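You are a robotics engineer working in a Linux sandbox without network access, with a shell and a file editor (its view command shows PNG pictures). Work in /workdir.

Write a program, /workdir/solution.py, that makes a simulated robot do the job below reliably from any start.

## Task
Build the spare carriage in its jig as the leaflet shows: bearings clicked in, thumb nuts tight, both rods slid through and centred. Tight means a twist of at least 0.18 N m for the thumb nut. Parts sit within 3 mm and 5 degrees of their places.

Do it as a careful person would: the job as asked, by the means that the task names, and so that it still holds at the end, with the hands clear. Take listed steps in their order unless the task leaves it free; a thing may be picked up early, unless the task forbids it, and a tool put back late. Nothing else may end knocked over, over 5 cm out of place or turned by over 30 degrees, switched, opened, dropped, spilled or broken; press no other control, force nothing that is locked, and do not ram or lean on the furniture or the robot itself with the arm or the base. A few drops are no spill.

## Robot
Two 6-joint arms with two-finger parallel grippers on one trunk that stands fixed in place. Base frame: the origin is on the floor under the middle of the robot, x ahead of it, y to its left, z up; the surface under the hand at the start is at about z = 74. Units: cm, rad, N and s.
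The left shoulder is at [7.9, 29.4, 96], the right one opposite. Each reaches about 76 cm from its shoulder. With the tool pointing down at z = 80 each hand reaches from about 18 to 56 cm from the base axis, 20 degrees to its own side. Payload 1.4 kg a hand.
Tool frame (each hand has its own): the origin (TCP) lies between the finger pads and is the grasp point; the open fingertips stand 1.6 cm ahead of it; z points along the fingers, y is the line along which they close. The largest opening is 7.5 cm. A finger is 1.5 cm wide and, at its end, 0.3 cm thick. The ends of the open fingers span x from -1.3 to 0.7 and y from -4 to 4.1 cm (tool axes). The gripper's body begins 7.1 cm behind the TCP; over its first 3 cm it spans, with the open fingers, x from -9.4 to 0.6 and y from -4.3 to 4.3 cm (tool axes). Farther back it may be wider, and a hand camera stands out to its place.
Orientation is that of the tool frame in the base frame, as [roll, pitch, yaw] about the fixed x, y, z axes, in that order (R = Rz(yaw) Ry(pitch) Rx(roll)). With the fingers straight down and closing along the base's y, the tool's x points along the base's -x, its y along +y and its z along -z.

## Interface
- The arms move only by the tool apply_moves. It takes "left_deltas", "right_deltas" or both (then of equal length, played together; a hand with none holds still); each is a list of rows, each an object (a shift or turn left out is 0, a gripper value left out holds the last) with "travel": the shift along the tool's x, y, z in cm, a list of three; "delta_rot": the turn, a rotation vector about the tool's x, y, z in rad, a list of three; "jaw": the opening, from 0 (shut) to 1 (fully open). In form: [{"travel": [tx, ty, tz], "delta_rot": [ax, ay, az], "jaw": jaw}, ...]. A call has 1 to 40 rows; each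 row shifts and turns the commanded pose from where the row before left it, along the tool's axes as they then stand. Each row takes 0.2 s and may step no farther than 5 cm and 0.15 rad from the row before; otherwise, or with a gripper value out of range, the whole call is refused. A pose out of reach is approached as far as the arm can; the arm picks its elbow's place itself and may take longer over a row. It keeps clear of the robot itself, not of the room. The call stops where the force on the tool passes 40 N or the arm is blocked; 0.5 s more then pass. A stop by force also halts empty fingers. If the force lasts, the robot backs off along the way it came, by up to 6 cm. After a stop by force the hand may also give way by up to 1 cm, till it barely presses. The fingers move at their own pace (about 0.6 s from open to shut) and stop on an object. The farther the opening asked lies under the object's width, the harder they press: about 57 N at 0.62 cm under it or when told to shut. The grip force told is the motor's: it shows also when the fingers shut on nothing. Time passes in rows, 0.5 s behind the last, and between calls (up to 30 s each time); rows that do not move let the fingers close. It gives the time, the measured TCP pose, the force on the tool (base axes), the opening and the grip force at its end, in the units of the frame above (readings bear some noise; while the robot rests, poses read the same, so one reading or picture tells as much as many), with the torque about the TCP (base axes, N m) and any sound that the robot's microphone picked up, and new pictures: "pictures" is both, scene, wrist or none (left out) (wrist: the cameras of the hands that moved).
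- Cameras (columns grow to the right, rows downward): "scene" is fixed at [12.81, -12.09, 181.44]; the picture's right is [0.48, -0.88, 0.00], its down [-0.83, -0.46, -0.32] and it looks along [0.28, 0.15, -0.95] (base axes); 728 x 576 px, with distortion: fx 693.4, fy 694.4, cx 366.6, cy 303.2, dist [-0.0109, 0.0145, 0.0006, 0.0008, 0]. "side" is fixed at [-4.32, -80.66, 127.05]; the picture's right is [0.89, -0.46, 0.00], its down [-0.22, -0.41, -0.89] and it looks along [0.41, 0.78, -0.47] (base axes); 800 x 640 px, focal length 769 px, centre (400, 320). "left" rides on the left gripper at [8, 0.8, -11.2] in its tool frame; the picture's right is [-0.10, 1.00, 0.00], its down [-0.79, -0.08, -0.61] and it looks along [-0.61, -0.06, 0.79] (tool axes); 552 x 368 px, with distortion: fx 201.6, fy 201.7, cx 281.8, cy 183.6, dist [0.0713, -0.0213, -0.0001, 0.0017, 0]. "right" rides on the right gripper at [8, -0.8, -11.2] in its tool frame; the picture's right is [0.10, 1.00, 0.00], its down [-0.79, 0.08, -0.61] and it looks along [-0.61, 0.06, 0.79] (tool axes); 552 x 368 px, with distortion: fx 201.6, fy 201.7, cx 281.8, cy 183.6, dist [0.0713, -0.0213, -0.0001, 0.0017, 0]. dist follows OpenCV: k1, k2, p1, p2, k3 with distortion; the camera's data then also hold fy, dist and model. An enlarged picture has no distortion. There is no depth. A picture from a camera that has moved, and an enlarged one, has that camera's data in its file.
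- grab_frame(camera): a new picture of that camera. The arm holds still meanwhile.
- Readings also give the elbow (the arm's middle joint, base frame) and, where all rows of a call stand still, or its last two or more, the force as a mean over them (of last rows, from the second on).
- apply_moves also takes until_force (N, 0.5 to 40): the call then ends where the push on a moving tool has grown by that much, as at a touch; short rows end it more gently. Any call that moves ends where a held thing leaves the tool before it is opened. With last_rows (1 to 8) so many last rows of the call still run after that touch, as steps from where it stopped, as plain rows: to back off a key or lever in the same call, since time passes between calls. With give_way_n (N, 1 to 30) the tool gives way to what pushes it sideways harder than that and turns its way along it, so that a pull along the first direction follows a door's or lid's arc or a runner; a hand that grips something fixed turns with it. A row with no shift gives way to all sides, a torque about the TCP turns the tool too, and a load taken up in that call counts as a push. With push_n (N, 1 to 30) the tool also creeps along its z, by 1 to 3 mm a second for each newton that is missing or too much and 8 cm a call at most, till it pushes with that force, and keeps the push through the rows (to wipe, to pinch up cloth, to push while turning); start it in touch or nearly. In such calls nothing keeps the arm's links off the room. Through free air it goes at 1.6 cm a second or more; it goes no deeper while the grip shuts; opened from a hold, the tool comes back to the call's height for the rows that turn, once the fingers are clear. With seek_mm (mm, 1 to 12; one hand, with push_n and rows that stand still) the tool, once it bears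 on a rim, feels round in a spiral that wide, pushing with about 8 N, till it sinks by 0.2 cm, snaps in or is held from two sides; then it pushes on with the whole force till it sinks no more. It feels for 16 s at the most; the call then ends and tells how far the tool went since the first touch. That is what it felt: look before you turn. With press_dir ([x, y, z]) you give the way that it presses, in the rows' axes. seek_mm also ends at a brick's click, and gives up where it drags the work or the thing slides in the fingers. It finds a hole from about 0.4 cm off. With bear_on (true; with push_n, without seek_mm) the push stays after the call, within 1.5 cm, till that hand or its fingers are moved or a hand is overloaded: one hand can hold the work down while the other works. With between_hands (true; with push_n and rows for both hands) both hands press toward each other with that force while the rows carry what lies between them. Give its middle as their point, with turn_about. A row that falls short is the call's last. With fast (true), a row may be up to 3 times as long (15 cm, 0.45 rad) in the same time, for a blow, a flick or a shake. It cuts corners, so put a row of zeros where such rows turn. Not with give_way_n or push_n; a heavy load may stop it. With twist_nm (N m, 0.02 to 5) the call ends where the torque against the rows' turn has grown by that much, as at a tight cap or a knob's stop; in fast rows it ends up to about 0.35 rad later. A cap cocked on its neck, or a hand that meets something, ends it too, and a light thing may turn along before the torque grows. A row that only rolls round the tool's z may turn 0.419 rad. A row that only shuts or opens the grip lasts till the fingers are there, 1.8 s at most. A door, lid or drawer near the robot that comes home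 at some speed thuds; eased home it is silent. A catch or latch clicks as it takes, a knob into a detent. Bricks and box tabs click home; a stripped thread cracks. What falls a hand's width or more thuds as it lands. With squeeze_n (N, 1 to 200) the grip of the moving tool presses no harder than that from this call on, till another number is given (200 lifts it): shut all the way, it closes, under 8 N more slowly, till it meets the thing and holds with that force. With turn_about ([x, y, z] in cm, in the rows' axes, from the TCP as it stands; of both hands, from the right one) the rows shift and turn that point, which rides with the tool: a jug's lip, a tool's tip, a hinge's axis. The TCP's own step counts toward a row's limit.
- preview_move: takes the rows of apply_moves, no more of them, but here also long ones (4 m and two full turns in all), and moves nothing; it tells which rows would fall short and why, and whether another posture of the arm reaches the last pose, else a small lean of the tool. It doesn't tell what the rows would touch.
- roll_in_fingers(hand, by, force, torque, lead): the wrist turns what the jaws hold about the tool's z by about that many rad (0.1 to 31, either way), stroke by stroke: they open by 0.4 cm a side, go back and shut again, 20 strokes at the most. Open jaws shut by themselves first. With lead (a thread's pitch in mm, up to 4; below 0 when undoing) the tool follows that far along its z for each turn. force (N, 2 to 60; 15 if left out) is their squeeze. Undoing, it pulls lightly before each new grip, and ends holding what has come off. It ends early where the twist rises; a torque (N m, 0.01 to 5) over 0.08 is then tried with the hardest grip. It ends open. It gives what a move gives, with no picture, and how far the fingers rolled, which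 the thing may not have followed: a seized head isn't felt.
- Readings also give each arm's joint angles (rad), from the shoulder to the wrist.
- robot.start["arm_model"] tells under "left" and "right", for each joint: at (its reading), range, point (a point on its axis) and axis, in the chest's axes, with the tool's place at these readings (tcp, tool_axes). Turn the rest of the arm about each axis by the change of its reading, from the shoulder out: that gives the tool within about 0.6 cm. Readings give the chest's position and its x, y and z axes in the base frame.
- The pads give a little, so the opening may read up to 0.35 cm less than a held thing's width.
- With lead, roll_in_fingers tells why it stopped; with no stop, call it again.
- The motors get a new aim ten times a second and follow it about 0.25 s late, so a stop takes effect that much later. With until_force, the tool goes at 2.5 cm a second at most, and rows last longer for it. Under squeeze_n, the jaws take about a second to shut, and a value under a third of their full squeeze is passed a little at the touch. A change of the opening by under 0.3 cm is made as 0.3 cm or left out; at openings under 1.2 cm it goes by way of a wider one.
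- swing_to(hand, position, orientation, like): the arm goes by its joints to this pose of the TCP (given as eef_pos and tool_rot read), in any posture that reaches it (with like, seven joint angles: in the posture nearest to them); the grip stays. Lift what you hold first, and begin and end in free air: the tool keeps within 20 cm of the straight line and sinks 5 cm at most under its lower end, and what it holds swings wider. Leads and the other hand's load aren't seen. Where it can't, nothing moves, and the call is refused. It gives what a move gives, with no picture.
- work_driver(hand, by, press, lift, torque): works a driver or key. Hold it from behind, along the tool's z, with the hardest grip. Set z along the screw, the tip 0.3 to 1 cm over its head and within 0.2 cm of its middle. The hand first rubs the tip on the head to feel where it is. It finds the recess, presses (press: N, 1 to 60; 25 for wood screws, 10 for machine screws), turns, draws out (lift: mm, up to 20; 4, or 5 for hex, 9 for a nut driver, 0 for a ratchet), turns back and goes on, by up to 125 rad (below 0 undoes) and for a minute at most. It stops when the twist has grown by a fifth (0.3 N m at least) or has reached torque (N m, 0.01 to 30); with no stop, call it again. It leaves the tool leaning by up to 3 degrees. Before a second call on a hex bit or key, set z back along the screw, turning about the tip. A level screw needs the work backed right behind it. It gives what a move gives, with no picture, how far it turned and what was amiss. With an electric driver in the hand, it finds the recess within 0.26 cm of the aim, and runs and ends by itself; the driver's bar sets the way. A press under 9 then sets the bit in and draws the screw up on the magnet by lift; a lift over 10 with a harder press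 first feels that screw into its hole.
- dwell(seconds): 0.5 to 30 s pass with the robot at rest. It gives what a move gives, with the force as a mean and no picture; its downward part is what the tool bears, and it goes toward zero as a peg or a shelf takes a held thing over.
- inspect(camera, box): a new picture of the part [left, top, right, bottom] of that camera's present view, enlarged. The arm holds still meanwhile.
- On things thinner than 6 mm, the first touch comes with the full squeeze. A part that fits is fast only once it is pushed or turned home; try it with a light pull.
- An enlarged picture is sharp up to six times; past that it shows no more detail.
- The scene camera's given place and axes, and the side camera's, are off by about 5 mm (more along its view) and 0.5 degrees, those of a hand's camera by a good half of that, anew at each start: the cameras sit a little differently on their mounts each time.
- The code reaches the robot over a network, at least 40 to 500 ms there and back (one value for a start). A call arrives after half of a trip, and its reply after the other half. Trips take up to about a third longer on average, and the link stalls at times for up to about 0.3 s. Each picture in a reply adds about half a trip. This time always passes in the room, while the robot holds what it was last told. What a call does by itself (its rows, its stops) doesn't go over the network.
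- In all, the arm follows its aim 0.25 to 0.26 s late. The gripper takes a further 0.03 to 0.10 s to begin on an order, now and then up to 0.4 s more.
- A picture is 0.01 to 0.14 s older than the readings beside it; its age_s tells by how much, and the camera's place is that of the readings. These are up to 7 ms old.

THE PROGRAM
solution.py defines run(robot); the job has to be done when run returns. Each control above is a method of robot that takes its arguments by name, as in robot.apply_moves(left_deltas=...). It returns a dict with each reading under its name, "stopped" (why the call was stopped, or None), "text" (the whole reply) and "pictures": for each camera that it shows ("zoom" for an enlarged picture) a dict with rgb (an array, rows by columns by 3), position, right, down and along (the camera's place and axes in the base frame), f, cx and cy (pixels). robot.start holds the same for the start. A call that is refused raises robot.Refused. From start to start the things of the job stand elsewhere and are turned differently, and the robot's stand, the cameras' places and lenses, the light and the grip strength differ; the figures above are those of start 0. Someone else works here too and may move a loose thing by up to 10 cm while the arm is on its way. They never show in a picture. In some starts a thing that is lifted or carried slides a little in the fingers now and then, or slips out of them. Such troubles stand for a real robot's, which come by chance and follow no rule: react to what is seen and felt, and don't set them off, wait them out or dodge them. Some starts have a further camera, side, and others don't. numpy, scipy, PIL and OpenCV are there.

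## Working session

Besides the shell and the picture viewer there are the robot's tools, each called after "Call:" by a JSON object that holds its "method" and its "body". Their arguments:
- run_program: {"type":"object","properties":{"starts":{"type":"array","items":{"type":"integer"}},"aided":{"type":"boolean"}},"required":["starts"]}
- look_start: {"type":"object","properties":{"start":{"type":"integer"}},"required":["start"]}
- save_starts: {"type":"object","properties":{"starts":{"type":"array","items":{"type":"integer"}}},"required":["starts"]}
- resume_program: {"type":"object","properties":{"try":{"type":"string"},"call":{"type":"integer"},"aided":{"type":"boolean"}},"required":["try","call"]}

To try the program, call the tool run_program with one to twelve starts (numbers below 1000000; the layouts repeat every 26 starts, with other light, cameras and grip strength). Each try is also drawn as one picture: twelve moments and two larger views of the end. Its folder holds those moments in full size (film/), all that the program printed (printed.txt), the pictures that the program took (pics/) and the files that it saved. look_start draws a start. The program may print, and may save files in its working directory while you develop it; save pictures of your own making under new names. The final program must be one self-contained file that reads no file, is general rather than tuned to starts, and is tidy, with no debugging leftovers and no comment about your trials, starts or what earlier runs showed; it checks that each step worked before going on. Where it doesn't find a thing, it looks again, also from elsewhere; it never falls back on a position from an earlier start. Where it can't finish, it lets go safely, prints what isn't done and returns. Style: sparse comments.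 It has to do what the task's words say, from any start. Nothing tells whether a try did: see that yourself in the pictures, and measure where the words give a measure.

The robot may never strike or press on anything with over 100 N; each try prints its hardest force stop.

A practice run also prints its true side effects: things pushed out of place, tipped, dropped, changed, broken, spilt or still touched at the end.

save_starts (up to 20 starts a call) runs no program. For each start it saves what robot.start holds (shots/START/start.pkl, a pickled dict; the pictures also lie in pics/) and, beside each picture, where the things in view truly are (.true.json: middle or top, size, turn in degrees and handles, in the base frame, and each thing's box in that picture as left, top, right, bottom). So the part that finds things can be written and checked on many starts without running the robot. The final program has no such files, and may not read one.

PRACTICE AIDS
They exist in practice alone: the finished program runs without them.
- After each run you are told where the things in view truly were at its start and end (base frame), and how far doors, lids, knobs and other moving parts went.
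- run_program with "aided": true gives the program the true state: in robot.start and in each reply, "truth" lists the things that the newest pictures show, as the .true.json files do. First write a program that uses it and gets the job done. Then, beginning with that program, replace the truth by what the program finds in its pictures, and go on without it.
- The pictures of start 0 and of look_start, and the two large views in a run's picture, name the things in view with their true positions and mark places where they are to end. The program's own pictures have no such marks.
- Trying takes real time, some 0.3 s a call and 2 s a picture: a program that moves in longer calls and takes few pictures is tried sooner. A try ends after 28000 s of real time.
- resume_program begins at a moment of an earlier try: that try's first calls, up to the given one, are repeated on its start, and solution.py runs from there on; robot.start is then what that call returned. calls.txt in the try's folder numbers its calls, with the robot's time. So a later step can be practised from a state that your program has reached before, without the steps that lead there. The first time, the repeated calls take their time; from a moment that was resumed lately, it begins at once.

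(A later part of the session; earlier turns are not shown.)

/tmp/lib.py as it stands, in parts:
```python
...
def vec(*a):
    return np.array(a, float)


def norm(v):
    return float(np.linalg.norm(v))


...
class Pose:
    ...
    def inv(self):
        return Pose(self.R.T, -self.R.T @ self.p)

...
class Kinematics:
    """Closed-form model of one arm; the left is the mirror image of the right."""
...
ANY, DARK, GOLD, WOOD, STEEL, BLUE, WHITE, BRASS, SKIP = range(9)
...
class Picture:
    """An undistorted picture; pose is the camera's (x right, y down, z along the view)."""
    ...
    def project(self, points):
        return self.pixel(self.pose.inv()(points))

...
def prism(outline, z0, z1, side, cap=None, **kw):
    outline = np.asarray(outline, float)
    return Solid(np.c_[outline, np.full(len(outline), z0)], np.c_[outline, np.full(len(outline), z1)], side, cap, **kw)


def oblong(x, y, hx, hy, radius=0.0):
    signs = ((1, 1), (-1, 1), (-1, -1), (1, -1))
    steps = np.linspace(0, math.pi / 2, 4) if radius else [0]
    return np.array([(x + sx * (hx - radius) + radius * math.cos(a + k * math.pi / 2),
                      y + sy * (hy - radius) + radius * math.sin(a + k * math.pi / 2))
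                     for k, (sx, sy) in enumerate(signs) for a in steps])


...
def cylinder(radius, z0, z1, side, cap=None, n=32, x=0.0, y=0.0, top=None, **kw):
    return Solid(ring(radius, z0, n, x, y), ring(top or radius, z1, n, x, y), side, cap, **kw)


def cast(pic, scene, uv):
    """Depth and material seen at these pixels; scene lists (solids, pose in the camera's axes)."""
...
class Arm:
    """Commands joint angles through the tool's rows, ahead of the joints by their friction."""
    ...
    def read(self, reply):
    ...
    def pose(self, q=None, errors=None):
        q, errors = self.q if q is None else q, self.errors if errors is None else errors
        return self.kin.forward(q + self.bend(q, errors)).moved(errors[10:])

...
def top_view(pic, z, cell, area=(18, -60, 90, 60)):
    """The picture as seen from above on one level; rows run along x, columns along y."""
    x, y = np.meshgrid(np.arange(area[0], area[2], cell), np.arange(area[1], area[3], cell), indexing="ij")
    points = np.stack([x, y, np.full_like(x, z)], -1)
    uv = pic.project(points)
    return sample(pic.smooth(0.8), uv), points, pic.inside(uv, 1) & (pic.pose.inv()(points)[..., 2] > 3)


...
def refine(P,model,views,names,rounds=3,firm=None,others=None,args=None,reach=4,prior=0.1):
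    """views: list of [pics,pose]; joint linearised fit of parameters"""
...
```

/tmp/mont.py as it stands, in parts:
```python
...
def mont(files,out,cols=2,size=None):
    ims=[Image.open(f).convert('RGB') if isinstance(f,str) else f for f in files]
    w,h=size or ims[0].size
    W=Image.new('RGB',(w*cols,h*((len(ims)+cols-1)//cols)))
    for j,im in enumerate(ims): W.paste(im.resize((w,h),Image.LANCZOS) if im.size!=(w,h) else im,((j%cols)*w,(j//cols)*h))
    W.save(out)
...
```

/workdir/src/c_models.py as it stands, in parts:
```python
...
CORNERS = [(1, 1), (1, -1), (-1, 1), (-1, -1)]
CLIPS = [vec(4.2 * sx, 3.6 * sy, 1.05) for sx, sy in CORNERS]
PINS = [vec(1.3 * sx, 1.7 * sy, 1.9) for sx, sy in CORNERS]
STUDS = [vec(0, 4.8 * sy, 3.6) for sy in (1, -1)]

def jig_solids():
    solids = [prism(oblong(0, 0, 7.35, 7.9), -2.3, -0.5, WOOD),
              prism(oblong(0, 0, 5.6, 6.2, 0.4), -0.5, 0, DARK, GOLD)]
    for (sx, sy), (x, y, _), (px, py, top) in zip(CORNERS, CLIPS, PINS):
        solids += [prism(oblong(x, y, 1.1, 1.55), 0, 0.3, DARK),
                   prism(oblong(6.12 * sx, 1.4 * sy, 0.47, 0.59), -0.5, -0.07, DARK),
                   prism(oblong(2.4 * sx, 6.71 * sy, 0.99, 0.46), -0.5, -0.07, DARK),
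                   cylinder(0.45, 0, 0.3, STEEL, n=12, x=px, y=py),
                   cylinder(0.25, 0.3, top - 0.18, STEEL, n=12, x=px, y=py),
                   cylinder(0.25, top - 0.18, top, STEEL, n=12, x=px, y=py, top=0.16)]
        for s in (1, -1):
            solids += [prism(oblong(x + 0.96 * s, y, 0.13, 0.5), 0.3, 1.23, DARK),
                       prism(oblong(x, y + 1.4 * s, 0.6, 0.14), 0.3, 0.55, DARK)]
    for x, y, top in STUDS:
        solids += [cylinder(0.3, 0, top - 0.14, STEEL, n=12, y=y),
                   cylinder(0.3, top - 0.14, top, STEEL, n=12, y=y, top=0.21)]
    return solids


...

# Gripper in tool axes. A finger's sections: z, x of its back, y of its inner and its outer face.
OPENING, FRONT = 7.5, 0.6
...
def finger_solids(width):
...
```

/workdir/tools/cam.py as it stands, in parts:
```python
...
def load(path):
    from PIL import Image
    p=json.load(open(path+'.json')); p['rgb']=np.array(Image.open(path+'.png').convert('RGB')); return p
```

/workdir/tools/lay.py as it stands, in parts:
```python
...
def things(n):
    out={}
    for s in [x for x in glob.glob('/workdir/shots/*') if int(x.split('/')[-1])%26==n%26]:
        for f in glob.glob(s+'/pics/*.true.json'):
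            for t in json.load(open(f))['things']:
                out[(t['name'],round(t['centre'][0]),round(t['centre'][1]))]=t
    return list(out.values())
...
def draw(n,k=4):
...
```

```bash
cd /workdir; cat tools/*.py; ls runs/010_start1040 runs/010_start1040/pics | head -60; ls shots/0 shots/0/pics; cat shots/0/pics/000_scene.true.json | head -c 3000
```

```text
import numpy as np, cv2, json
class Cam:
    def __init__(s,p):
        s.R=np.array([p['right'],p['down'],p['along']],float).T
        u,_,v=np.linalg.svd(s.R); s.R=u@v
        s.p=np.array(p['position'],float); s.f=p['f']; s.fy=p.get('fy',p['f']); s.c=np.array([p['cx'],p['cy']]); s.d=np.array(p.get('dist',[0]*5),float)
        s.rgb=p.get('rgb')
    def proj(s,P):
        q=(np.asarray(P,float)-s.p)@s.R
        x,y=q[...,0]/q[...,2],q[...,1]/q[...,2]
        k1,k2,p1,p2,k3=s.d; r=x*x+y*y; g=1+k1*r+k2*r*r+k3*r**3
        return np.stack([s.f*(x*g+2*p1*x*y+p2*(r+2*x*x))+s.c[0], s.fy*(y*g+p1*(r+2*y*y)+2*p2*x*y)+s.c[1]],-1)
    def ray(s,uv):
        uv=np.asarray(uv,float)
        K=np.array([[s.f,0,s.c[0]],[0,s.fy,s.c[1]],[0,0,1]])
        n=cv2.undistortPoints(uv.reshape(-1,1,2),K,s.d).reshape(uv.shape)
        return np.concatenate([n,np.ones(n.shape[:-1]+(1,))],-1)@s.R.T
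    def at(s,uv,z):
        d=s.ray(uv); return s.p+d*((z-s.p[2])/d[...,2])[...,None]
def load(path):
    from PIL import Image
    p=json.load(open(path+'.json')); p['rgb']=np.array(Image.open(path+'.png').convert('RGB')); return p
def overlay(pic,fits=(),wire=(),k=2,gamma=0.8):
    im=cv2.resize((255*(np.clip(pic.rgb,0,255)/255)**gamma).astype(np.uint8),None,fx=k,fy=k,interpolation=cv2.INTER_CUBIC)
    P=lambda p:tuple(np.clip(np.round((np.asarray(p)+.5)*k*16-8),-1e6,1e6).astype(int).tolist())
    for solids,pose in wire:
        for s in solids:
            px=pic.pixel(pose(s.corners))
            for a,b,_,_ in s.edges: cv2.line(im,P(px[a]),P(px[b]),(0,255,255),1,cv2.LINE_AA,4)
    for f in fits:
        i=0
        for o in f.outlines:
            uv=o.pic.pixel(f.pose(o.points))
            if o.pic is pic:
                for j,p in enumerate(uv): cv2.circle(im,P(p),16,(0,255,0) if f.good[i+j] else (255,0,0),-1,cv2.LINE_AA,4)
            i+=len(uv)
    from PIL import Image
    return Image.fromarray(im)
import json,glob,sys,numpy as np,cv2
def things(n):
    out={}
    for s in [x for x in glob.glob('/workdir/shots/*') if int(x.split('/')[-1])%26==n%26]:
        for f in glob.glob(s+'/pics/*.true.json'):
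            for t in json.load(open(f))['things']:
                out[(t['name'],round(t['centre'][0]),round(t['centre'][1]))]=t
    return list(out.values())
COL={'belt idler':(30,60,220),'spacer':(255,255,255),'guide rod':(160,160,160),'cover plate':(230,190,60),'linear bearing':(90,90,90),'thumb nut':(200,110,0),'parts board':(190,150,110)}
def draw(n,k=4):
    im=np.full((70*k,110*k,3),(120,170,120),np.uint8)
    P=lambda p:(int((55-p[1])*k),int((88-p[0])*k))
    for x in range(20,90,10): cv2.line(im,P((x,55)),P((x,-55)),(110,155,110),1)
    for y in range(-50,60,10): cv2.line(im,P((18,y)),P((88,y)),(110,155,110) if y else (90,120,90),1)
    for t in sorted(things(n),key=lambda t:-t['size'][0]*t['size'][1]):
        a=np.radians(t['yaw']); c=np.array(t['centre'][:2]); u=np.array([np.cos(a),np.sin(a)]); v=np.array([-u[1],u[0]])
        pts=np.array([P(c+sx*u*t['size'][0]/2+sy*v*t['size'][1]/2) for sx,sy in((1,1),(1,-1),(-1,-1),(-1,1))])
        if t['name'] in COL: cv2.fillPoly(im,[pts],COL[t['name']])
        else: cv2.polylines(im,[pts],True,(150,0,150),1)
    cv2.putText(im,str(n),(5,20),0,.7,(0,0,0),2)
    return im
if __name__=='__main__':
    from PIL import Image
    sys.path.insert(0,'/workdir/tools'); from mont import mont
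    mont([Image.fromarray(draw(int(n))) for n in sys.argv[1:]],'/workdir/pics/lay.png',4)
import sys
from PIL import Image
def mont(files,out,cols=2,size=None):
    ims=[Image.open(f).convert('RGB') if isinstance(f,str) else f for f in files]
    w,h=size or ims[0].size
    W=Image.new('RGB',(w*cols,h*((len(ims)+cols-1)//cols)))
    for j,im in enumerate(ims): W.paste(im.resize((w,h),Image.LANCZOS) if im.size!=(w,h) else im,((j%cols)*w,(j//cols)*h))
    W.save(out)
if __name__=='__main__':
    mont(sys.argv[3:],sys.argv[1],int(sys.argv[2]))
def refine(P,model,views,names,rounds=3,firm=None,others=None,args=None,reach=4,prior=0.1):
    """views: list of [pics,pose]; joint linearised fit of parameters"""
    firm=stiffness(2,.1) if firm is None else firm
    for rd in range(rounds):
        H=np.eye(len(names))/prior**2; g=np.zeros(len(names)); sup=[]
        for vi,v in enumerate(views):
            ex=(args[vi],) if args else (); S=model(P,*ex); Sd={n:model({**P,n:P[n]+1e-3},*ex) for n in names}
            oth=others[vi] if others else ()
            fm=firm[vi] if isinstance(firm,list) else firm
            f=Fit(v[0],S,v[1],fm,oth,reaches=(reach,reach if rd<rounds-2 else 2.5),prior=v[2] if len(v)>2 else None); v[1]=f.pose; sup.append(f.support)
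            rows=[]
            if f.count<5: continue
            A=np.vstack([s.corners[s.edges[:,0]] for s in S]); B=np.vstack([s.corners[s.edges[:,1]] for s in S])
            for o in f.outlines:
                D=B-A; t=np.clip(np.einsum('pec,ec->pe',o.points[:,None]-A,D)/np.maximum((D*D).sum(1),1e-12),0,1)
                e=np.linalg.norm(A+t[...,None]*D-o.points[:,None],axis=2).argmin(1); t=t[np.arange(len(e)),e][:,None]
                X=f.pose(o.points); gg=o.pic.f/X[:,2:]*np.c_[o.normals,-np.sum(o.normals*X[:,:2],1)/X[:,2]]
                cols=[]
                for n in names:
                    A2=np.vstack([s.corners[s.edges[:,0]] for s in Sd[n]]); B2=np.vstack([s.corners[s.edges[:,1]] for s in Sd[n]])
                    d=((A2-A)[e]*(1-t)+(B2-B)[e]*t)/1e-3
                    cols.append(np.sum(gg*(d@f.pose.R.T),1))
                rows.append(np.c_[np.array(cols).T,gg,np.cross(X-f.pose.p,gg)])
            J=np.vstack(rows); w=f.weight/(1+f.count/40)/.25; M=J.T@(J*w[:,None]); b=J.T@(w*f.miss); k=len(names); M[k:,k:]+=fm
            if len(v)>2: b[k:]+=fm@np.r_[v[2].p-f.pose.p,rotvec(v[2].R@f.pose.R.T)]
            Z=M[:k,k:]@np.linalg.inv(M[k:,k:]); H+=M[:k,:k]-Z@M[k:,:k]; g+=b[:k]-Z@b[k:]
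        d=np.linalg.solve(H,g)
        for n,x in zip(names,d): P[n]+=x
    sd=np.sqrt(np.diag(np.linalg.inv(H)))
    print(np.round(sup,2)); print(' '.join(f'{n}={P[n]:.3f}({s:.3f})' for n,s in zip(names,sd)))
runs/010_start1040:
calls.txt
film
film.png
log.pkl
pics
printed.txt
solution.py

runs/010_start1040/pics:
000_left.json
000_left.png
000_right.json
000_right.png
000_scene.json
000_scene.png
000_side.json
000_side.png
003_zoom.json
003_zoom.png
004_zoom.json
004_zoom.png
005_zoom.json
005_zoom.png
006_zoom.json
006_zoom.png
007_zoom.json
007_zoom.png
008_zoom.json
008_zoom.png
010_zoom.json
010_zoom.png
013_zoom.json
013_zoom.png
015_zoom.json
015_zoom.png
018_zoom.json
018_zoom.png
020_zoom.json
020_zoom.png
023_zoom.json
023_zoom.png
025_zoom.json
025_zoom.png
028_zoom.json
028_zoom.png
031_zoom.json
031_zoom.png
032_zoom.json
032_zoom.png
035_zoom.json
035_zoom.png
036_zoom.json
036_zoom.png
037_zoom.json
037_zoom.png
039_zoom.json
039_zoom.png
042_zoom.json
042_zoom.png
shots/0:
pics
start.pkl

shots/0/pics:
000_left.json
000_left.png
000_left.true.json
000_right.json
000_right.png
000_right.true.json
000_scene.json
000_scene.png
000_scene.true.json
000_side.json
000_side.png
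000_side.true.json
{"time_s": 0.0, "things": [{"name": "belt idler", "centre": [59.3, 20.2, 74.7], "size": [1.8, 1.8, 1.4], "yaw": -139.0, "tilt": 0, "foot_top_z": [74.0, 75.4], "box": [320, 183, 331, 196]}, {"name": "belt idler", "centre": [37.8, 21.5, 74.7], "size": [1.8, 1.8, 1.4], "yaw": -111.0, "tilt": 0, "foot_top_z": [74.0, 75.4], "box": [246, 282, 259, 296]}, {"name": "belt idler", "centre": [56.9, 30.8, 74.7], "size": [1.8, 1.8, 1.4], "yaw": -175.0, "tilt": 0, "foot_top_z": [74.0, 75.4], "box": [260, 167, 272, 179]}, {"name": "belt idler", "centre": [27.3, 9.9, 74.7], "size": [1.8, 1.8, 1.4], "yaw": -167.0, "tilt": 0, "foot_top_z": [74.0, 75.4], "box": [273, 371, 286, 384]}, {"name": "spacer", "centre": [62.5, 12.4, 75.0], "size": [1.4, 1.4, 2.0], "yaw": 130.0, "tilt": 0, "foot_top_z": [74.0, 76.0], "box": [370, 188, 378, 200]}, {"name": "spacer", "centre": [58.0, -12.4, 75.0], "size": [1.4, 1.4, 2.0], "yaw": -106.0, "tilt": 0, "foot_top_z": [74.0, 76.0]}, {"name": "guide rod", "centre": [35.5, -33.2, 76.0], "size": [20.0, 0.8, 0.8], "yaw": -74.0, "tilt": 0, "foot_top_z": [75.6, 76.4], "box": [544, 462, 623, 485]}, {"name": "guide rod", "centre": [39.8, -32.0, 76.0], "size": [20.0, 0.8, 0.8], "yaw": -74.0, "tilt": 0, "foot_top_z": [75.6, 76.4], "box": [540, 431, 626, 456]}, {"name": "cover plate", "centre": [36.6, 0.0, 75.6], "size": [12.4, 5.0, 0.5], "yaw": -102.0, "tilt": 0, "foot_top_z": [75.4, 75.9], "box": [325, 320, 396, 392]}, {"name": "linear bearing", "centre": [41.6, 30.7, 74.7], "size": [2.4, 1.5, 1.5], "yaw": 147.0, "tilt": 0, "foot_top_z": [74.0, 75.5], "box": [210, 244, 225, 251]}, {"name": "linear bearing", "centre": [29.8, -4.2, 74.7], "size": [2.4, 1.5, 1.5], "yaw": -97.0, "tilt": 0, "foot_top_z": [74.0, 75.5], "box": [357, 399, 375, 415]}, {"name":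 "linear bearing", "centre": [35.4, -14.5, 74.7], "size": [2.4, 1.5, 1.5], "yaw": 53.0, "tilt": 0, "foot_top_z": [74.0, 75.5], "box": [434, 399, 449, 415]}, {"name": "linear bearing", "centre": [43.7, 1.2, 74.7], "size": [2.4, 1.5, 1.5], "yaw": 151.0, "tilt": 0, "foot_top_z": [74.0, 75.5], "box": [370, 309, 388, 324]}, {"name": "thumb nut", "centre": [30.2, 26.4, 74.6], "size": [2.6, 2.6, 1.3], "yaw": 30.0, "tilt": 0, "foot_top_z": [74.0, 75.3], "box": [193, 304, 210, 321]}, {"name": "thumb nut", "centre": [66.7, 19.2, 74.6], "size": [2.6, 2.6, 1.3], "yaw": -27.0, "tilt": 0, "foot_top_z": [74.0, 75.3], "box": [345, 150, 359, 166]}, {"name": "parts board", "centre": [50.2, 15.0, 74.7], "size": [20.0, 14.0, 1.4], "yaw": -90.0, "tilt": 0, "foot_top_z": [74.0, 75.4], "box": [254, 187, 397, 309]}]}
```

View /workdir/start0/pics/000_scene.png

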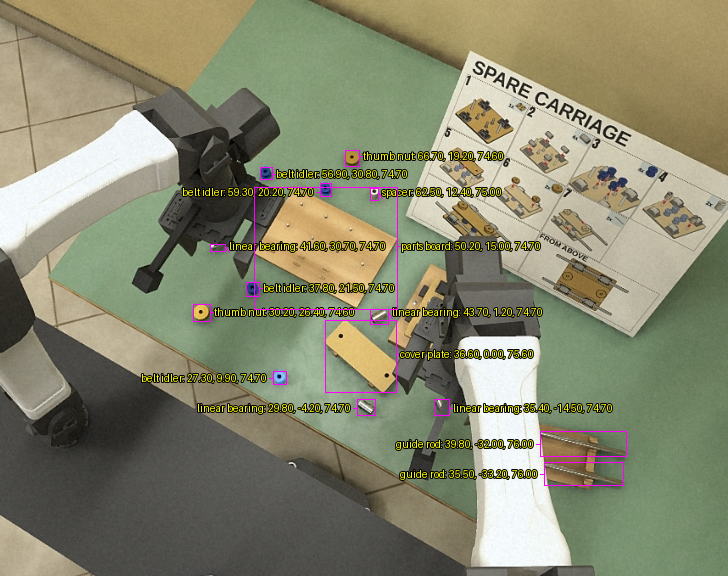

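View /workdir/start0/pics/000_side.png

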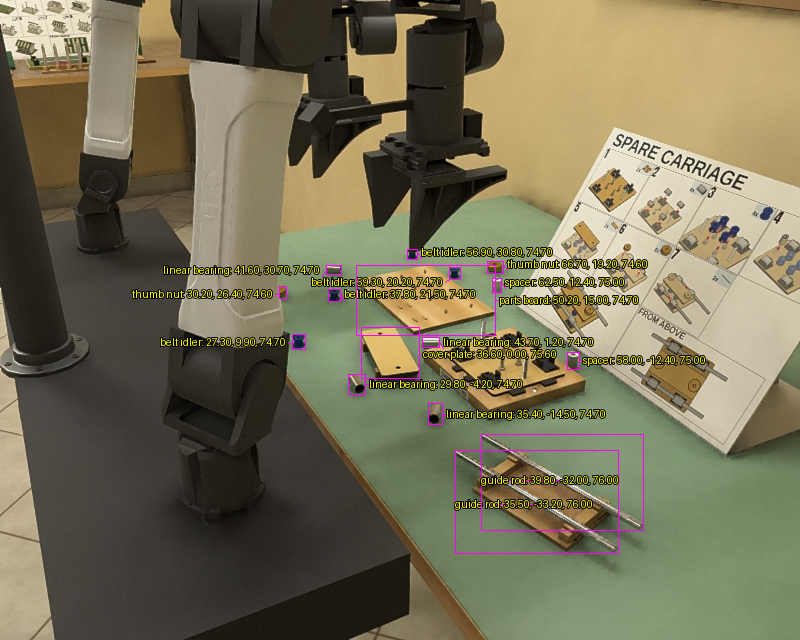

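```bash
cd /workdir; python -c "
import sys; sys.path.insert(0,'tools')
from lay import *; from mont import mont; from PIL import Image
mont([Image.fromarray(draw(n,3)) for n in range(26)],'pics/lay.png',5)
"; cat runs/010_start1040/printed.txt | tail -30 | cut -c1-600; python - <<'E'
import sys; sys.path.insert(0,'/workdir/tools')
from lay import *
for n in range(26):
    T=things(n)
    print(n,[(t['name'][:5],t['centre'][:2],t['yaw']) for t in T if t['name'] in('cover plate','guide rod','parts board')][:4])
E
```

```text
right True [-0.112 -0.238 -0.077]
left True [ 0.048 -0.171  0.352]
jig 0.872093023255814 516 [ 48.644 -10.682  76.415] [-1.144 -0.029 -0.282]
right cal sd 0.46 sup 0.98 n 674 [ 0.38  0.19 -0.28] [-0.5  0.1  0.7]
right cal sd 0.31 sup 0.94 n 890 [ 0.3  -0.1   0.22] [-0.4  0.3  0.4]
right cal sd 0.14 sup 0.96 n 663 [ 0.08  0.17 -0.13] [0.  0.2 0. ]
right cal sd 0.12 sup 0.96 n 1001 [-0.05 -0.05  0.02] [0.3 0.2 0.1]
right cal sd 0.11 sup 0.98 n 792 [ 0.15  0.08 -0.03] [-0.1 -0.3  0.2]
right cal sd 0.09 sup 0.95 n 839 [ 0.03 -0.03  0.1 ] [-0.3  0.1  0. ]
right cal sd 0.08 sup 0.84 n 977 [0.07 0.08 0.16] [-0.3 -0.1 -0. ]
[-0.02  -0.002 -0.002  0.001 -0.023 -0.018  0.003 -0.    -0.014  0.     0.024 -0.202 -0.372] [[ 0.003  0.027  0.013  0.028  0.022  0.014]
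 [-0.007 -0.031 -0.025 -0.02  -0.021 -0.016]]
left first sd 3.34 sup 0.99 n 797 [ 1.78 -2.39 -0.75] [-0.5 -1.3  3.7]
left cal sd 0.68 sup 0.91 n 811 [-0.04  0.59  0.66] [-0.4 -0.3  0.5]
left cal sd 0.25 sup 0.91 n 791 [-0.02  0.08 -0.32] [ 0.7 -0.4 -0.1]
left cal sd 0.13 sup 0.98 n 924 [ 0.2  -0.02 -0.01] [0.1 0.3 0. ]
left cal sd 0.22 sup 0.97 n 773 [ 0.02  0.37 -0.15] [ 0.1 -0.1  0.1]
left cal sd 0.13 sup 0.95 n 805 [-0.12  0.24  0.16] [-0.3 -0.1 -0.2]
left cal sd 0.09 sup 0.95 n 877 [0.27 0.14 0.21] [ 0.2  0.2 -0.2]
left cal sd 0.12 sup 0.93 n 1065 [0.13 0.29 0.01] [ 0.3 -0.1 -0. ]
[ 0.001 -0.012  0.002  0.002 -0.022  0.069 -0.002 -0.003 -0.019 -0.011  0.659 -0.023 -0.293] [[ 0.002  0.025  0.015  0.022  0.015  0.012]
 [-0.008 -0.033 -0.022 -0.021 -0.015 -0.016]]
0 [('guide', [35.5, -33.2], -74.0), ('guide', [39.8, -32.0], -74.0), ('cover', [36.6, 0.0], -102.0), ('parts', [50.2, 15.0], -90.0)]
1 [('guide', [52.4, -43.3], -65.0), ('guide', [56.3, -41.5], -65.0), ('cover', [46.7, 2.1], -98.0)]
2 [('guide', [41.8, -39.0], -94.0), ('guide', [46.1, -39.3], -94.0), ('cover', [33.3, 6.5], -92.0)]
3 [('guide', [45.8, -25.1], -124.0), ('guide', [49.4, -27.6], -124.0), ('cover', [36.5, 4.1], -105.0)]
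4 [('guide', [32.3, -25.5], -72.0), ('guide', [36.5, -24.1], -72.0), ('cover', [34.2, 17.0], -90.0)]
5 [('guide', [46.7, -31.7], -69.0), ('guide', [50.8, -30.1], -69.0), ('cover', [40.2, 6.3], -95.0)]
6 [('guide', [49.1, -22.1], -94.0), ('guide', [53.5, -22.4], -94.0), ('cover', [36.5, 19.9], -87.0)]
7 [('guide', [44.8, -26.6], -61.0), ('guide', [48.6, -24.5], -61.0), ('cover', [40.9, 13.8], -102.0)]
8 [('guide', [30.8, -11.4], -103.0), ('guide', [35.1, -12.4], -103.0), ('cover', [32.5, 15.9], -88.0)]
9 [('guide', [42.8, -18.6], -85.0), ('guide', [47.2, -18.2], -85.0), ('cover', [44.0, 15.5], -77.0)]
10 [('guide', [46.7, -22.7], -83.0), ('guide', [51.0, -22.2], -83.0), ('cover', [41.9, 22.9], -96.0)]
11 [('guide', [41.3, -28.7], -77.0), ('guide', [45.6, -27.7], -77.0), ('cover', [41.3, 13.6], -86.0)]
12 [('guide', [46.2, -30.5], -98.0), ('guide', [50.5, -31.1], -98.0), ('cover', [38.0, 10.9], -92.0)]
13 [('guide', [37.3, -28.5], -75.0), ('guide', [41.6, -27.3], -75.0), ('cover', [34.2, 17.0], -90.0)]
14 [('guide', [45.3, -37.1], -62.0), ('guide', [49.2, -35.1], -62.0), ('cover', [44.2, 7.0], -90.0)]
15 [('guide', [34.8, -23.2], -124.0), ('guide', [38.4, -25.7], -124.0), ('cover', [30.1, 11.8], -82.0)]
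16 [('guide', [32.2, -13.9], -103.0), ('guide', [36.5, -14.9], -103.0), ('cover', [33.7, 18.4], -97.0)]
17 [('guide', [28.7, -16.0], -76.0), ('guide', [32.9, -14.9], -76.0), ('cover', [35.1, 15.8], -92.0)]
18 [('guide', [46.9, -33.9], -92.0), ('guide', [51.3, -34.1], -92.0), ('cover', [42.1, 9.0], -89.0)]
19 [('guide', [36.7, -11.8], -124.0), ('guide', [40.3, -14.3], -124.0), ('cover', [29.7, 22.8], -83.0)]
20 [('guide', [39.8, -35.8], -91.0), ('guide', [44.2, -35.9], -91.0), ('cover', [37.4, -4.3], -94.0)]
21 [('guide', [39.8, -28.4], -77.0), ('guide', [44.1, -27.4], -77.0), ('cover', [35.6, 9.3], -105.0)]
22 [('guide', [37.4, -19.4], -94.0), ('guide', [41.7, -19.7], -94.0), ('cover', [37.8, 19.6], -90.0)]
23 [('guide', [42.2, -22.2], -68.0), ('guide', [46.2, -20.5], -68.0), ('cover', [38.9, 22.5], -104.0)]
24 [('guide', [38.1, -37.9], -104.0), ('guide', [42.4, -38.9], -104.0), ('cover', [34.2, 8.7], -87.0)]
25 [('guide', [48.1, -27.2], -126.0), ('guide', [51.7, -29.8], -126.0), ('cover', [38.4, 22.6], -89.0)]
```

View /workdir/pics/lay.png

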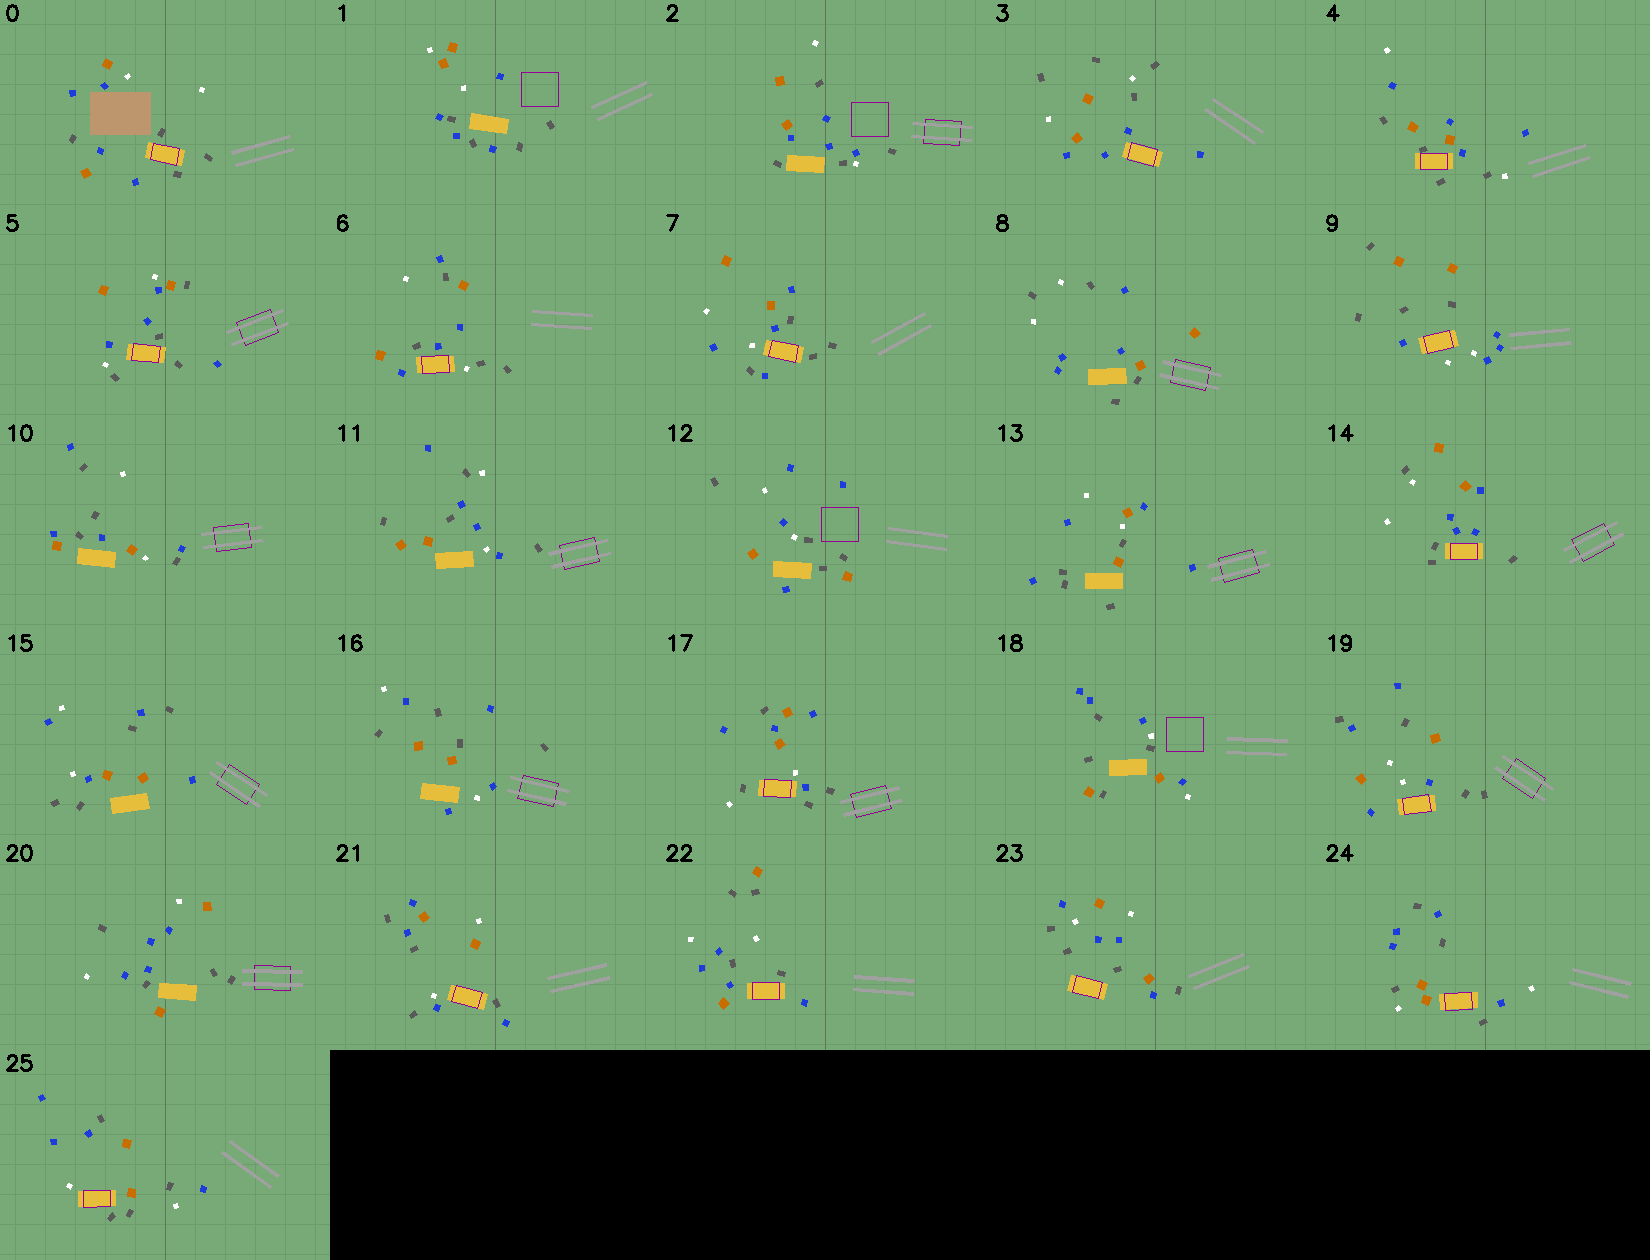

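```bash
cd /workdir; cat > /tmp/t.py <<'E'
import pickle,sys; sys.path.insert(0,'tools')
from mont import mont; from PIL import Image
ims=[]
for n in (1044,1045,1050):
    L=pickle.load(open(f'runs/010_start{n}/log.pkl','rb'))
    ims+=[Image.fromarray(e['rgb']) for e in L if e['tag'] in('near','far') and e['side']=='left']
print(ims[0].size)
o=[1,0]; mont([ims[i] for i in (2,3,0,1,6,7,4,5)],'pics/m.png',2)
E
python /tmp/t.py
```

```text
(552, 372)
```

View /workdir/pics/m.png

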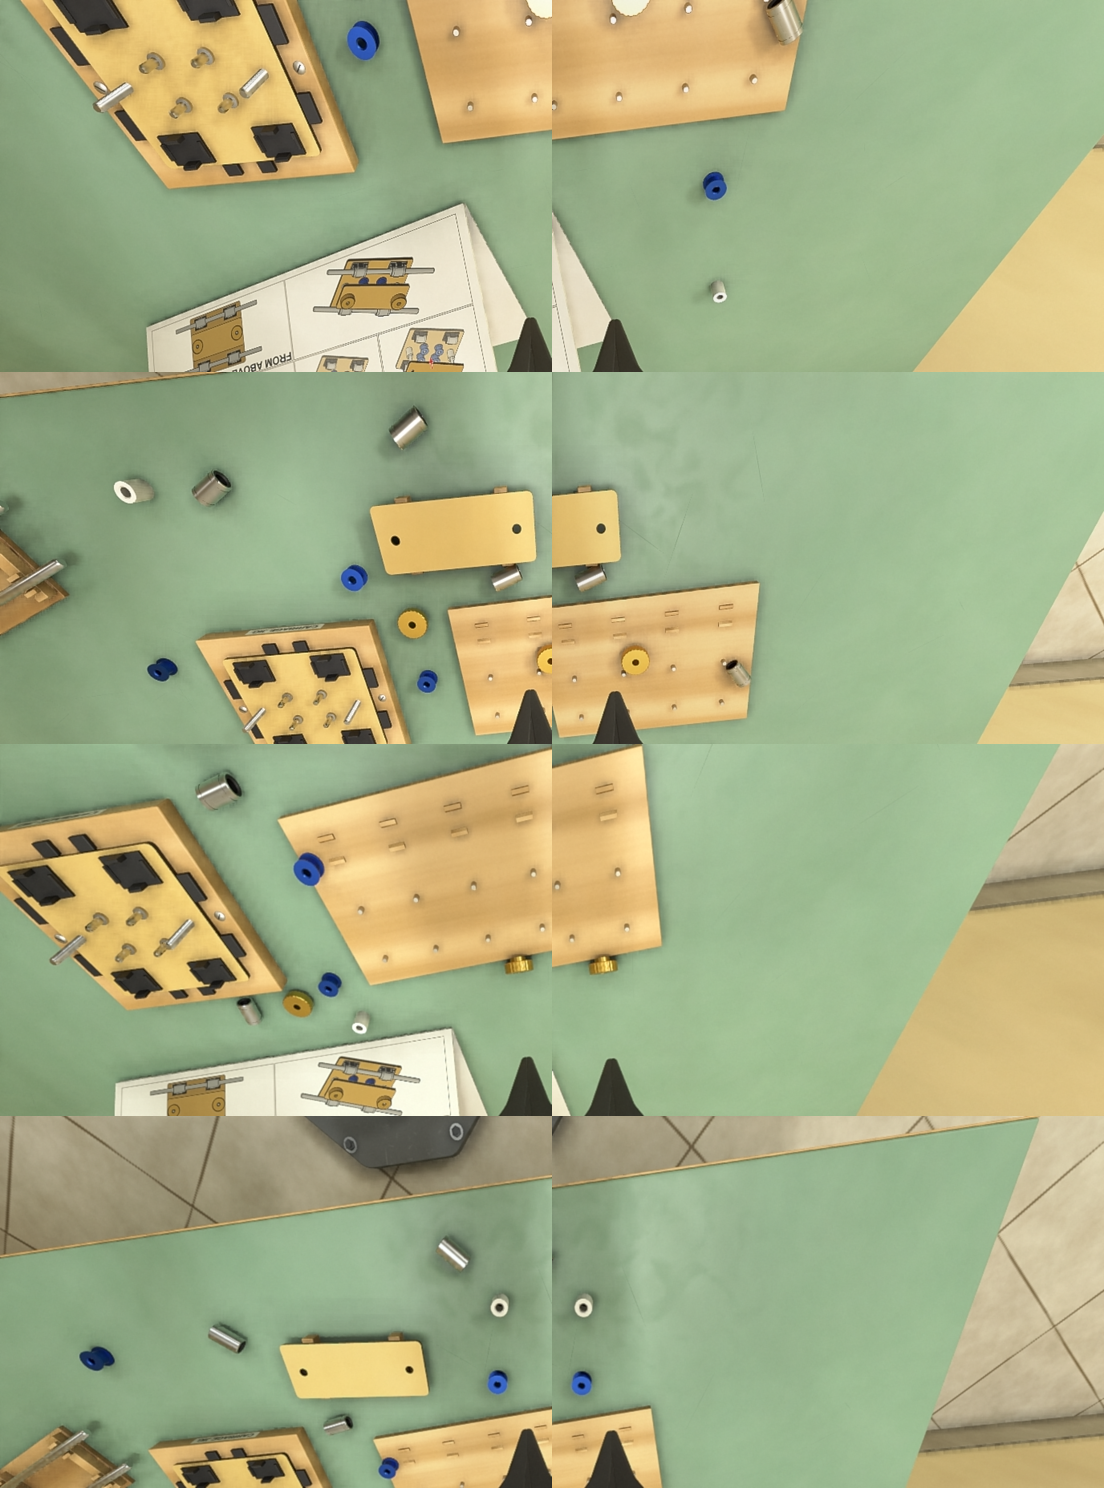

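```bash
cd /workdir; python - <<'E'
import sys,pickle; sys.path.insert(0,'/workdir/tools')
from lay import *
for n in range(26):
    T=things(n); st=pickle.load(open(f'shots/{n}/start.pkl','rb'))
    B=[np.array(st['arm_model'][s]['point'][0][:2]) for s in('left','right')]
    out=[]
    for t in T:
        if t['name'] in('belt idler','spacer','linear bearing','thumb nut'):
            d=min(np.linalg.norm(np.array(t['centre'][:2])-b) for b in B)
            if d>64 or abs(t['tilt'])>3 or t['foot_top_z'][0]>74.15: out.append(f"{t['name'].split()[-1]} d={d:.1f} {t['centre']} y{t['yaw']:.0f} t{t['tilt']}")
    print(n,B[0],'; '.join(out))
E
```

```text
0 [ 6. 30.] 
1 [ 6. 30.] spacer d=65.7 [71.2, 21.7, 75.0] y-76 t0; spacer d=56.1 [58.6, 10.5, 75.8] y-173 t0; nut d=62.1 [66.7, 17.1, 75.4] y22 t0; nut d=68.1 [72.2, 14.1, 74.6] y-16 t0
2 [ 6. 30.] idler d=40.5 [42.0, 11.4, 75.5] y-88 t0; spacer d=72.7 [73.5, 3.1, 75.0] y63 t0; nut d=43.9 [46.3, 12.6, 75.4] y126 t0
3 [ 6. 30.] bearing d=67.4 [66.3, 0.0, 74.7] y131 t0; nut d=49.7 [55.1, 22.4, 75.4] y-31 t0
4 [ 6. 30.] spacer d=65.4 [71.3, 32.6, 75.0] y-147 t0; bearing d=42.1 [47.9, 33.8, 75.5] y36 t60; bearing d=33.4 [38.1, 20.6, 74.7] y109 t90; nut d=40.1 [45.6, 24.0, 75.4] y56 t0
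5 [ 6. 30.] idler d=51.0 [50.9, 5.8, 75.5] y129 t0; spacer d=65.4 [65.7, 3.3, 75.0] y79 t0; nut d=56.1 [61.3, 20.4, 75.2] y-22 t54
6 [ 6. 30.] idler d=66.6 [71.6, 18.3, 74.7] y16 t0
7 [ 6. 30.] idler d=44.6 [48.6, 16.7, 75.5] y-80 t0; nut d=65.1 [71.0, 32.9, 74.6] y-23 t0; nut d=51.6 [56.2, 18.0, 75.5] y90 t8
8 [ 6. 30.] 
9 [ 6. 30.] bearing d=70.3 [75.8, 38.2, 74.7] y137 t0; bearing d=54.0 [56.5, 11.0, 75.2] y-95 t24; bearing d=48.8 [54.7, 27.0, 75.5] y123 t0; nut d=64.9 [70.9, 28.7, 74.6] y-25 t0; nut d=65.4 [68.5, 10.8, 74.6] y-110 t0
10 [ 6. 30.] idler d=73.0 [79.0, 31.5, 74.7] y-163 t0; spacer d=66.0 [70.0, 13.9, 75.0] y104 t0; bearing d=66.3 [72.2, 27.2, 74.7] y-49 t0; bearing d=50.7 [56.2, 23.2, 75.8] y-26 t7
11 [ 6. 30.] idler d=57.1 [59.9, 11.1, 75.5] y-57 t0; idler d=73.0 [78.6, 22.3, 74.7] y-93 t0; spacer d=69.2 [70.2, 4.2, 75.0] y-81 t0; bearing d=67.5 [70.3, 9.5, 74.7] y45 t0; bearing d=51.4 [55.1, 14.8, 75.5] y-56 t0
12 [ 6. 30.] idler d=50.5 [53.8, 13.8, 75.5] y40 t0; idler d=65.0 [66.4, -6.0, 74.7] y-95 t0; idler d=68.5 [72.0, 11.5, 74.7] y83 t0; spacer d=47.2 [48.8, 10.2, 75.8] y-23 t0
13 [ 6. 30.] idler d=47.8 [53.8, 29.2, 75.5] y7 t0
14 [ 6. 30.] idler d=65.1 [64.5, 1.5, 74.7] y91 t0; idler d=52.9 [55.6, 11.6, 75.5] y174 t0; spacer d=61.6 [67.3, 24.1, 75.8] y-37 t0; bearing d=65.4 [71.3, 26.5, 74.7] y134 t0; nut d=64.3 [65.9, 6.5, 75.4] y-135 t0; nut d=74.1 [78.6, 15.3, 74.6] y83 t0
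15 [ 6. 30.] 
16 [ 6. 30.] bearing d=48.3 [53.5, 38.8, 74.8] y142 t61; nut d=43.6 [49.4, 25.5, 75.4] y95 t0; nut d=41.6 [44.5, 14.3, 75.2] y9 t58
17 [ 6. 30.] idler d=48.8 [54.7, 33.8, 75.5] y-25 t0; idler d=51.0 [55.2, 16.7, 75.5] y82 t0; nut d=46.5 [50.1, 15.1, 75.4] y-147 t0
18 [ 6. 30.] idler d=59.1 [64.5, 21.7, 74.8] y89 t90; bearing d=54.1 [58.9, 18.9, 75.5] y-126 t0
19 [ 6. 30.] spacer d=37.6 [43.6, 31.7, 75.8] y167 t0; bearing d=51.2 [57.1, 26.5, 75.5] y155 t0
20 [ 6. 30.] idler d=54.3 [54.1, 4.8, 75.5] y72 t0; spacer d=66.4 [67.4, -4.7, 75.0] y1 t0; bearing d=53.3 [58.5, 20.9, 75.5] y65 t0
21 [ 6. 30.] idler d=51.1 [57.1, 29.2, 75.5] y106 t0; bearing d=45.7 [51.6, 26.9, 75.5] y-68 t0
22 [ 6. 30.] idler d=45.2 [50.9, 35.3, 75.5] y41 t0; spacer d=49.7 [55.2, 22.9, 75.8] y33 t0; bearing d=65.0 [70.6, 23.2, 74.7] y-76 t0; bearing d=64.3 [70.3, 30.8, 74.7] y-127 t0; nut d=71.8 [77.4, 22.5, 74.6] y54 t0
23 [ 6. 30.] idler d=50.0 [54.8, 18.9, 75.5] y177 t0; spacer d=54.9 [60.8, 26.6, 75.8] y-153 t0; bearing d=52.6 [58.4, 34.7, 75.5] y-84 t0; bearing d=44.9 [50.9, 29.2, 75.5] y-69 t0
24 [ 6. 30.] bearing d=50.2 [53.7, 14.2, 75.5] y162 t0
25 [ 6. 30.] idler d=54.3 [60.1, 25.4, 75.5] y40 t0; idler d=51.9 [57.4, 37.1, 74.8] y-179 t90; idler d=67.0 [72.1, 41.1, 74.7] y-63 t0
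```

```bash
cd /workdir; python - <<'E'
import re
s=open('src/c_models.py').read()
old=s[s.index('def jig_solids'):s.index('# Gripper in tool axes')]
new='''def disc(radius, z, material, x=0.0, y=0.0):
    return cylinder(radius, z - 0.002, z + 0.002, ANY, material, n=16, x=x, y=y)


def jig_solids():
    stand = [prism(oblong(0, 0, 7.35, 7.9), -2.3, -0.5, WOOD)]
    plate = [prism(oblong(0, 0, 5.6, 6.2, 0.4), -0.5, 0, DARK, GOLD)]
    for (sx, sy), (x, y, _), (px, py, top) in zip(CORNERS, CLIPS, PINS):
        stand += [prism(oblong(6.12 * sx, 1.4 * sy, 0.47, 0.59), -0.5, -0.07, DARK),
                  prism(oblong(2.4 * sx, 6.71 * sy, 0.99, 0.46), -0.5, -0.07, DARK)]
        plate += [prism(oblong(x, y, 1.1, 1.55), 0, 0.3, DARK),
                  cylinder(0.45, 0, 0.3, STEEL, n=12, x=px, y=py),
                  cylinder(0.25, 0.3, top - 0.18, STEEL, n=12, x=px, y=py),
                  cylinder(0.25, top - 0.18, top, STEEL, n=12, x=px, y=py, top=0.16)]
        for s in (1, -1):
            plate += [prism(oblong(x + 0.96 * s, y, 0.13, 0.5), 0.3, 1.23, DARK),
                      prism(oblong(x, y + 1.4 * s, 0.6, 0.14), 0.3, 0.55, DARK)]
    for x, y, top in STUDS:
        plate += [cylinder(0.3, 0, top - 0.14, STEEL, n=12, y=y),
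                  cylinder(0.3, top - 0.14, top, STEEL, n=12, y=y, top=0.21)]
    return stand, plate


STAND, PLATE = jig_solids()
JIG = STAND + PLATE

'''
open('src/c_models.py','w').write(s.replace(old,new))
E
cat > tools/load.py <<'E'
def mkpic(e,pose=None):
    R,p=e['pose'] if pose is None else (pose.R,pose.p)
    return Picture(dict(f=e['f'],cx=e['c'][0],cy=e['c'][1],rgb=e['rgb'],right=R[:,0],down=R[:,1],along=R[:,2],position=p))
def load10(n):
    L=pickle.load(open(f'/workdir/runs/010_start{n}/log.pkl','rb')); jig=Pose(*L[-1]['jig']); out=[]
    for side in('left','right'):
        a=Arm.__new__(Arm); a.kin=Kinematics(side,vec(6,30 if side=='left' else -30,96)); a.side=side
        a.errors=[e for e in L if e['tag']=='cal' and e['side']==side][-1]['errors']
        for e in L:
            if e.get('side')==side and 'rgb' in e:
                pic=mkpic(e,a.pose(e['q'])@Pose(*e['eye'])); pic.tag=e['tag']; pic.side=side; pic.hand=(finger_solids(e['width']),Pose(*e['eye']).inv()); out.append(pic)
    return jig,out
E
cat > mk.sh <<'E'
#!/bin/bash
cd /workdir; cat src/*.py exp/h0.py tools/refine.py tools/dbg.py tools/load.py > /tmp/lib.py
E
chmod +x mk.sh; ./mk.sh; cat > /tmp/t.py <<'E'
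exec(open('/tmp/lib.py').read())
import sys; sys.path.insert(0,'tools')
from mont import mont; from PIL import Image
ims=[]
for n in range(1040,1052):
    jig,pics=load10(n)
    acc=0;W=0
    for p in pics:
        if p.tag in('near','far','jig'):
            v,P,seen=top_view(p,74.4,0.25,area=(15,-55,95,60))
            _,m=cast(p,[p.hand],p.project(P).reshape(-1,2)); seen&=m.reshape(seen.shape)==ANY
            d=P-p.pose.p; w=seen*(np.abs(d[...,2])/np.linalg.norm(d,axis=-1)**3*1e3)**6
            acc=acc+v*w[...,None]; W=W+w
    ims.append(Image.fromarray((acc/np.maximum(W,1e-30)[...,None]).astype(np.uint8)[::-1,::-1]))
mont(ims,'pics/m.png',3)
E
python /tmp/t.py
```

```text
(no output)
```

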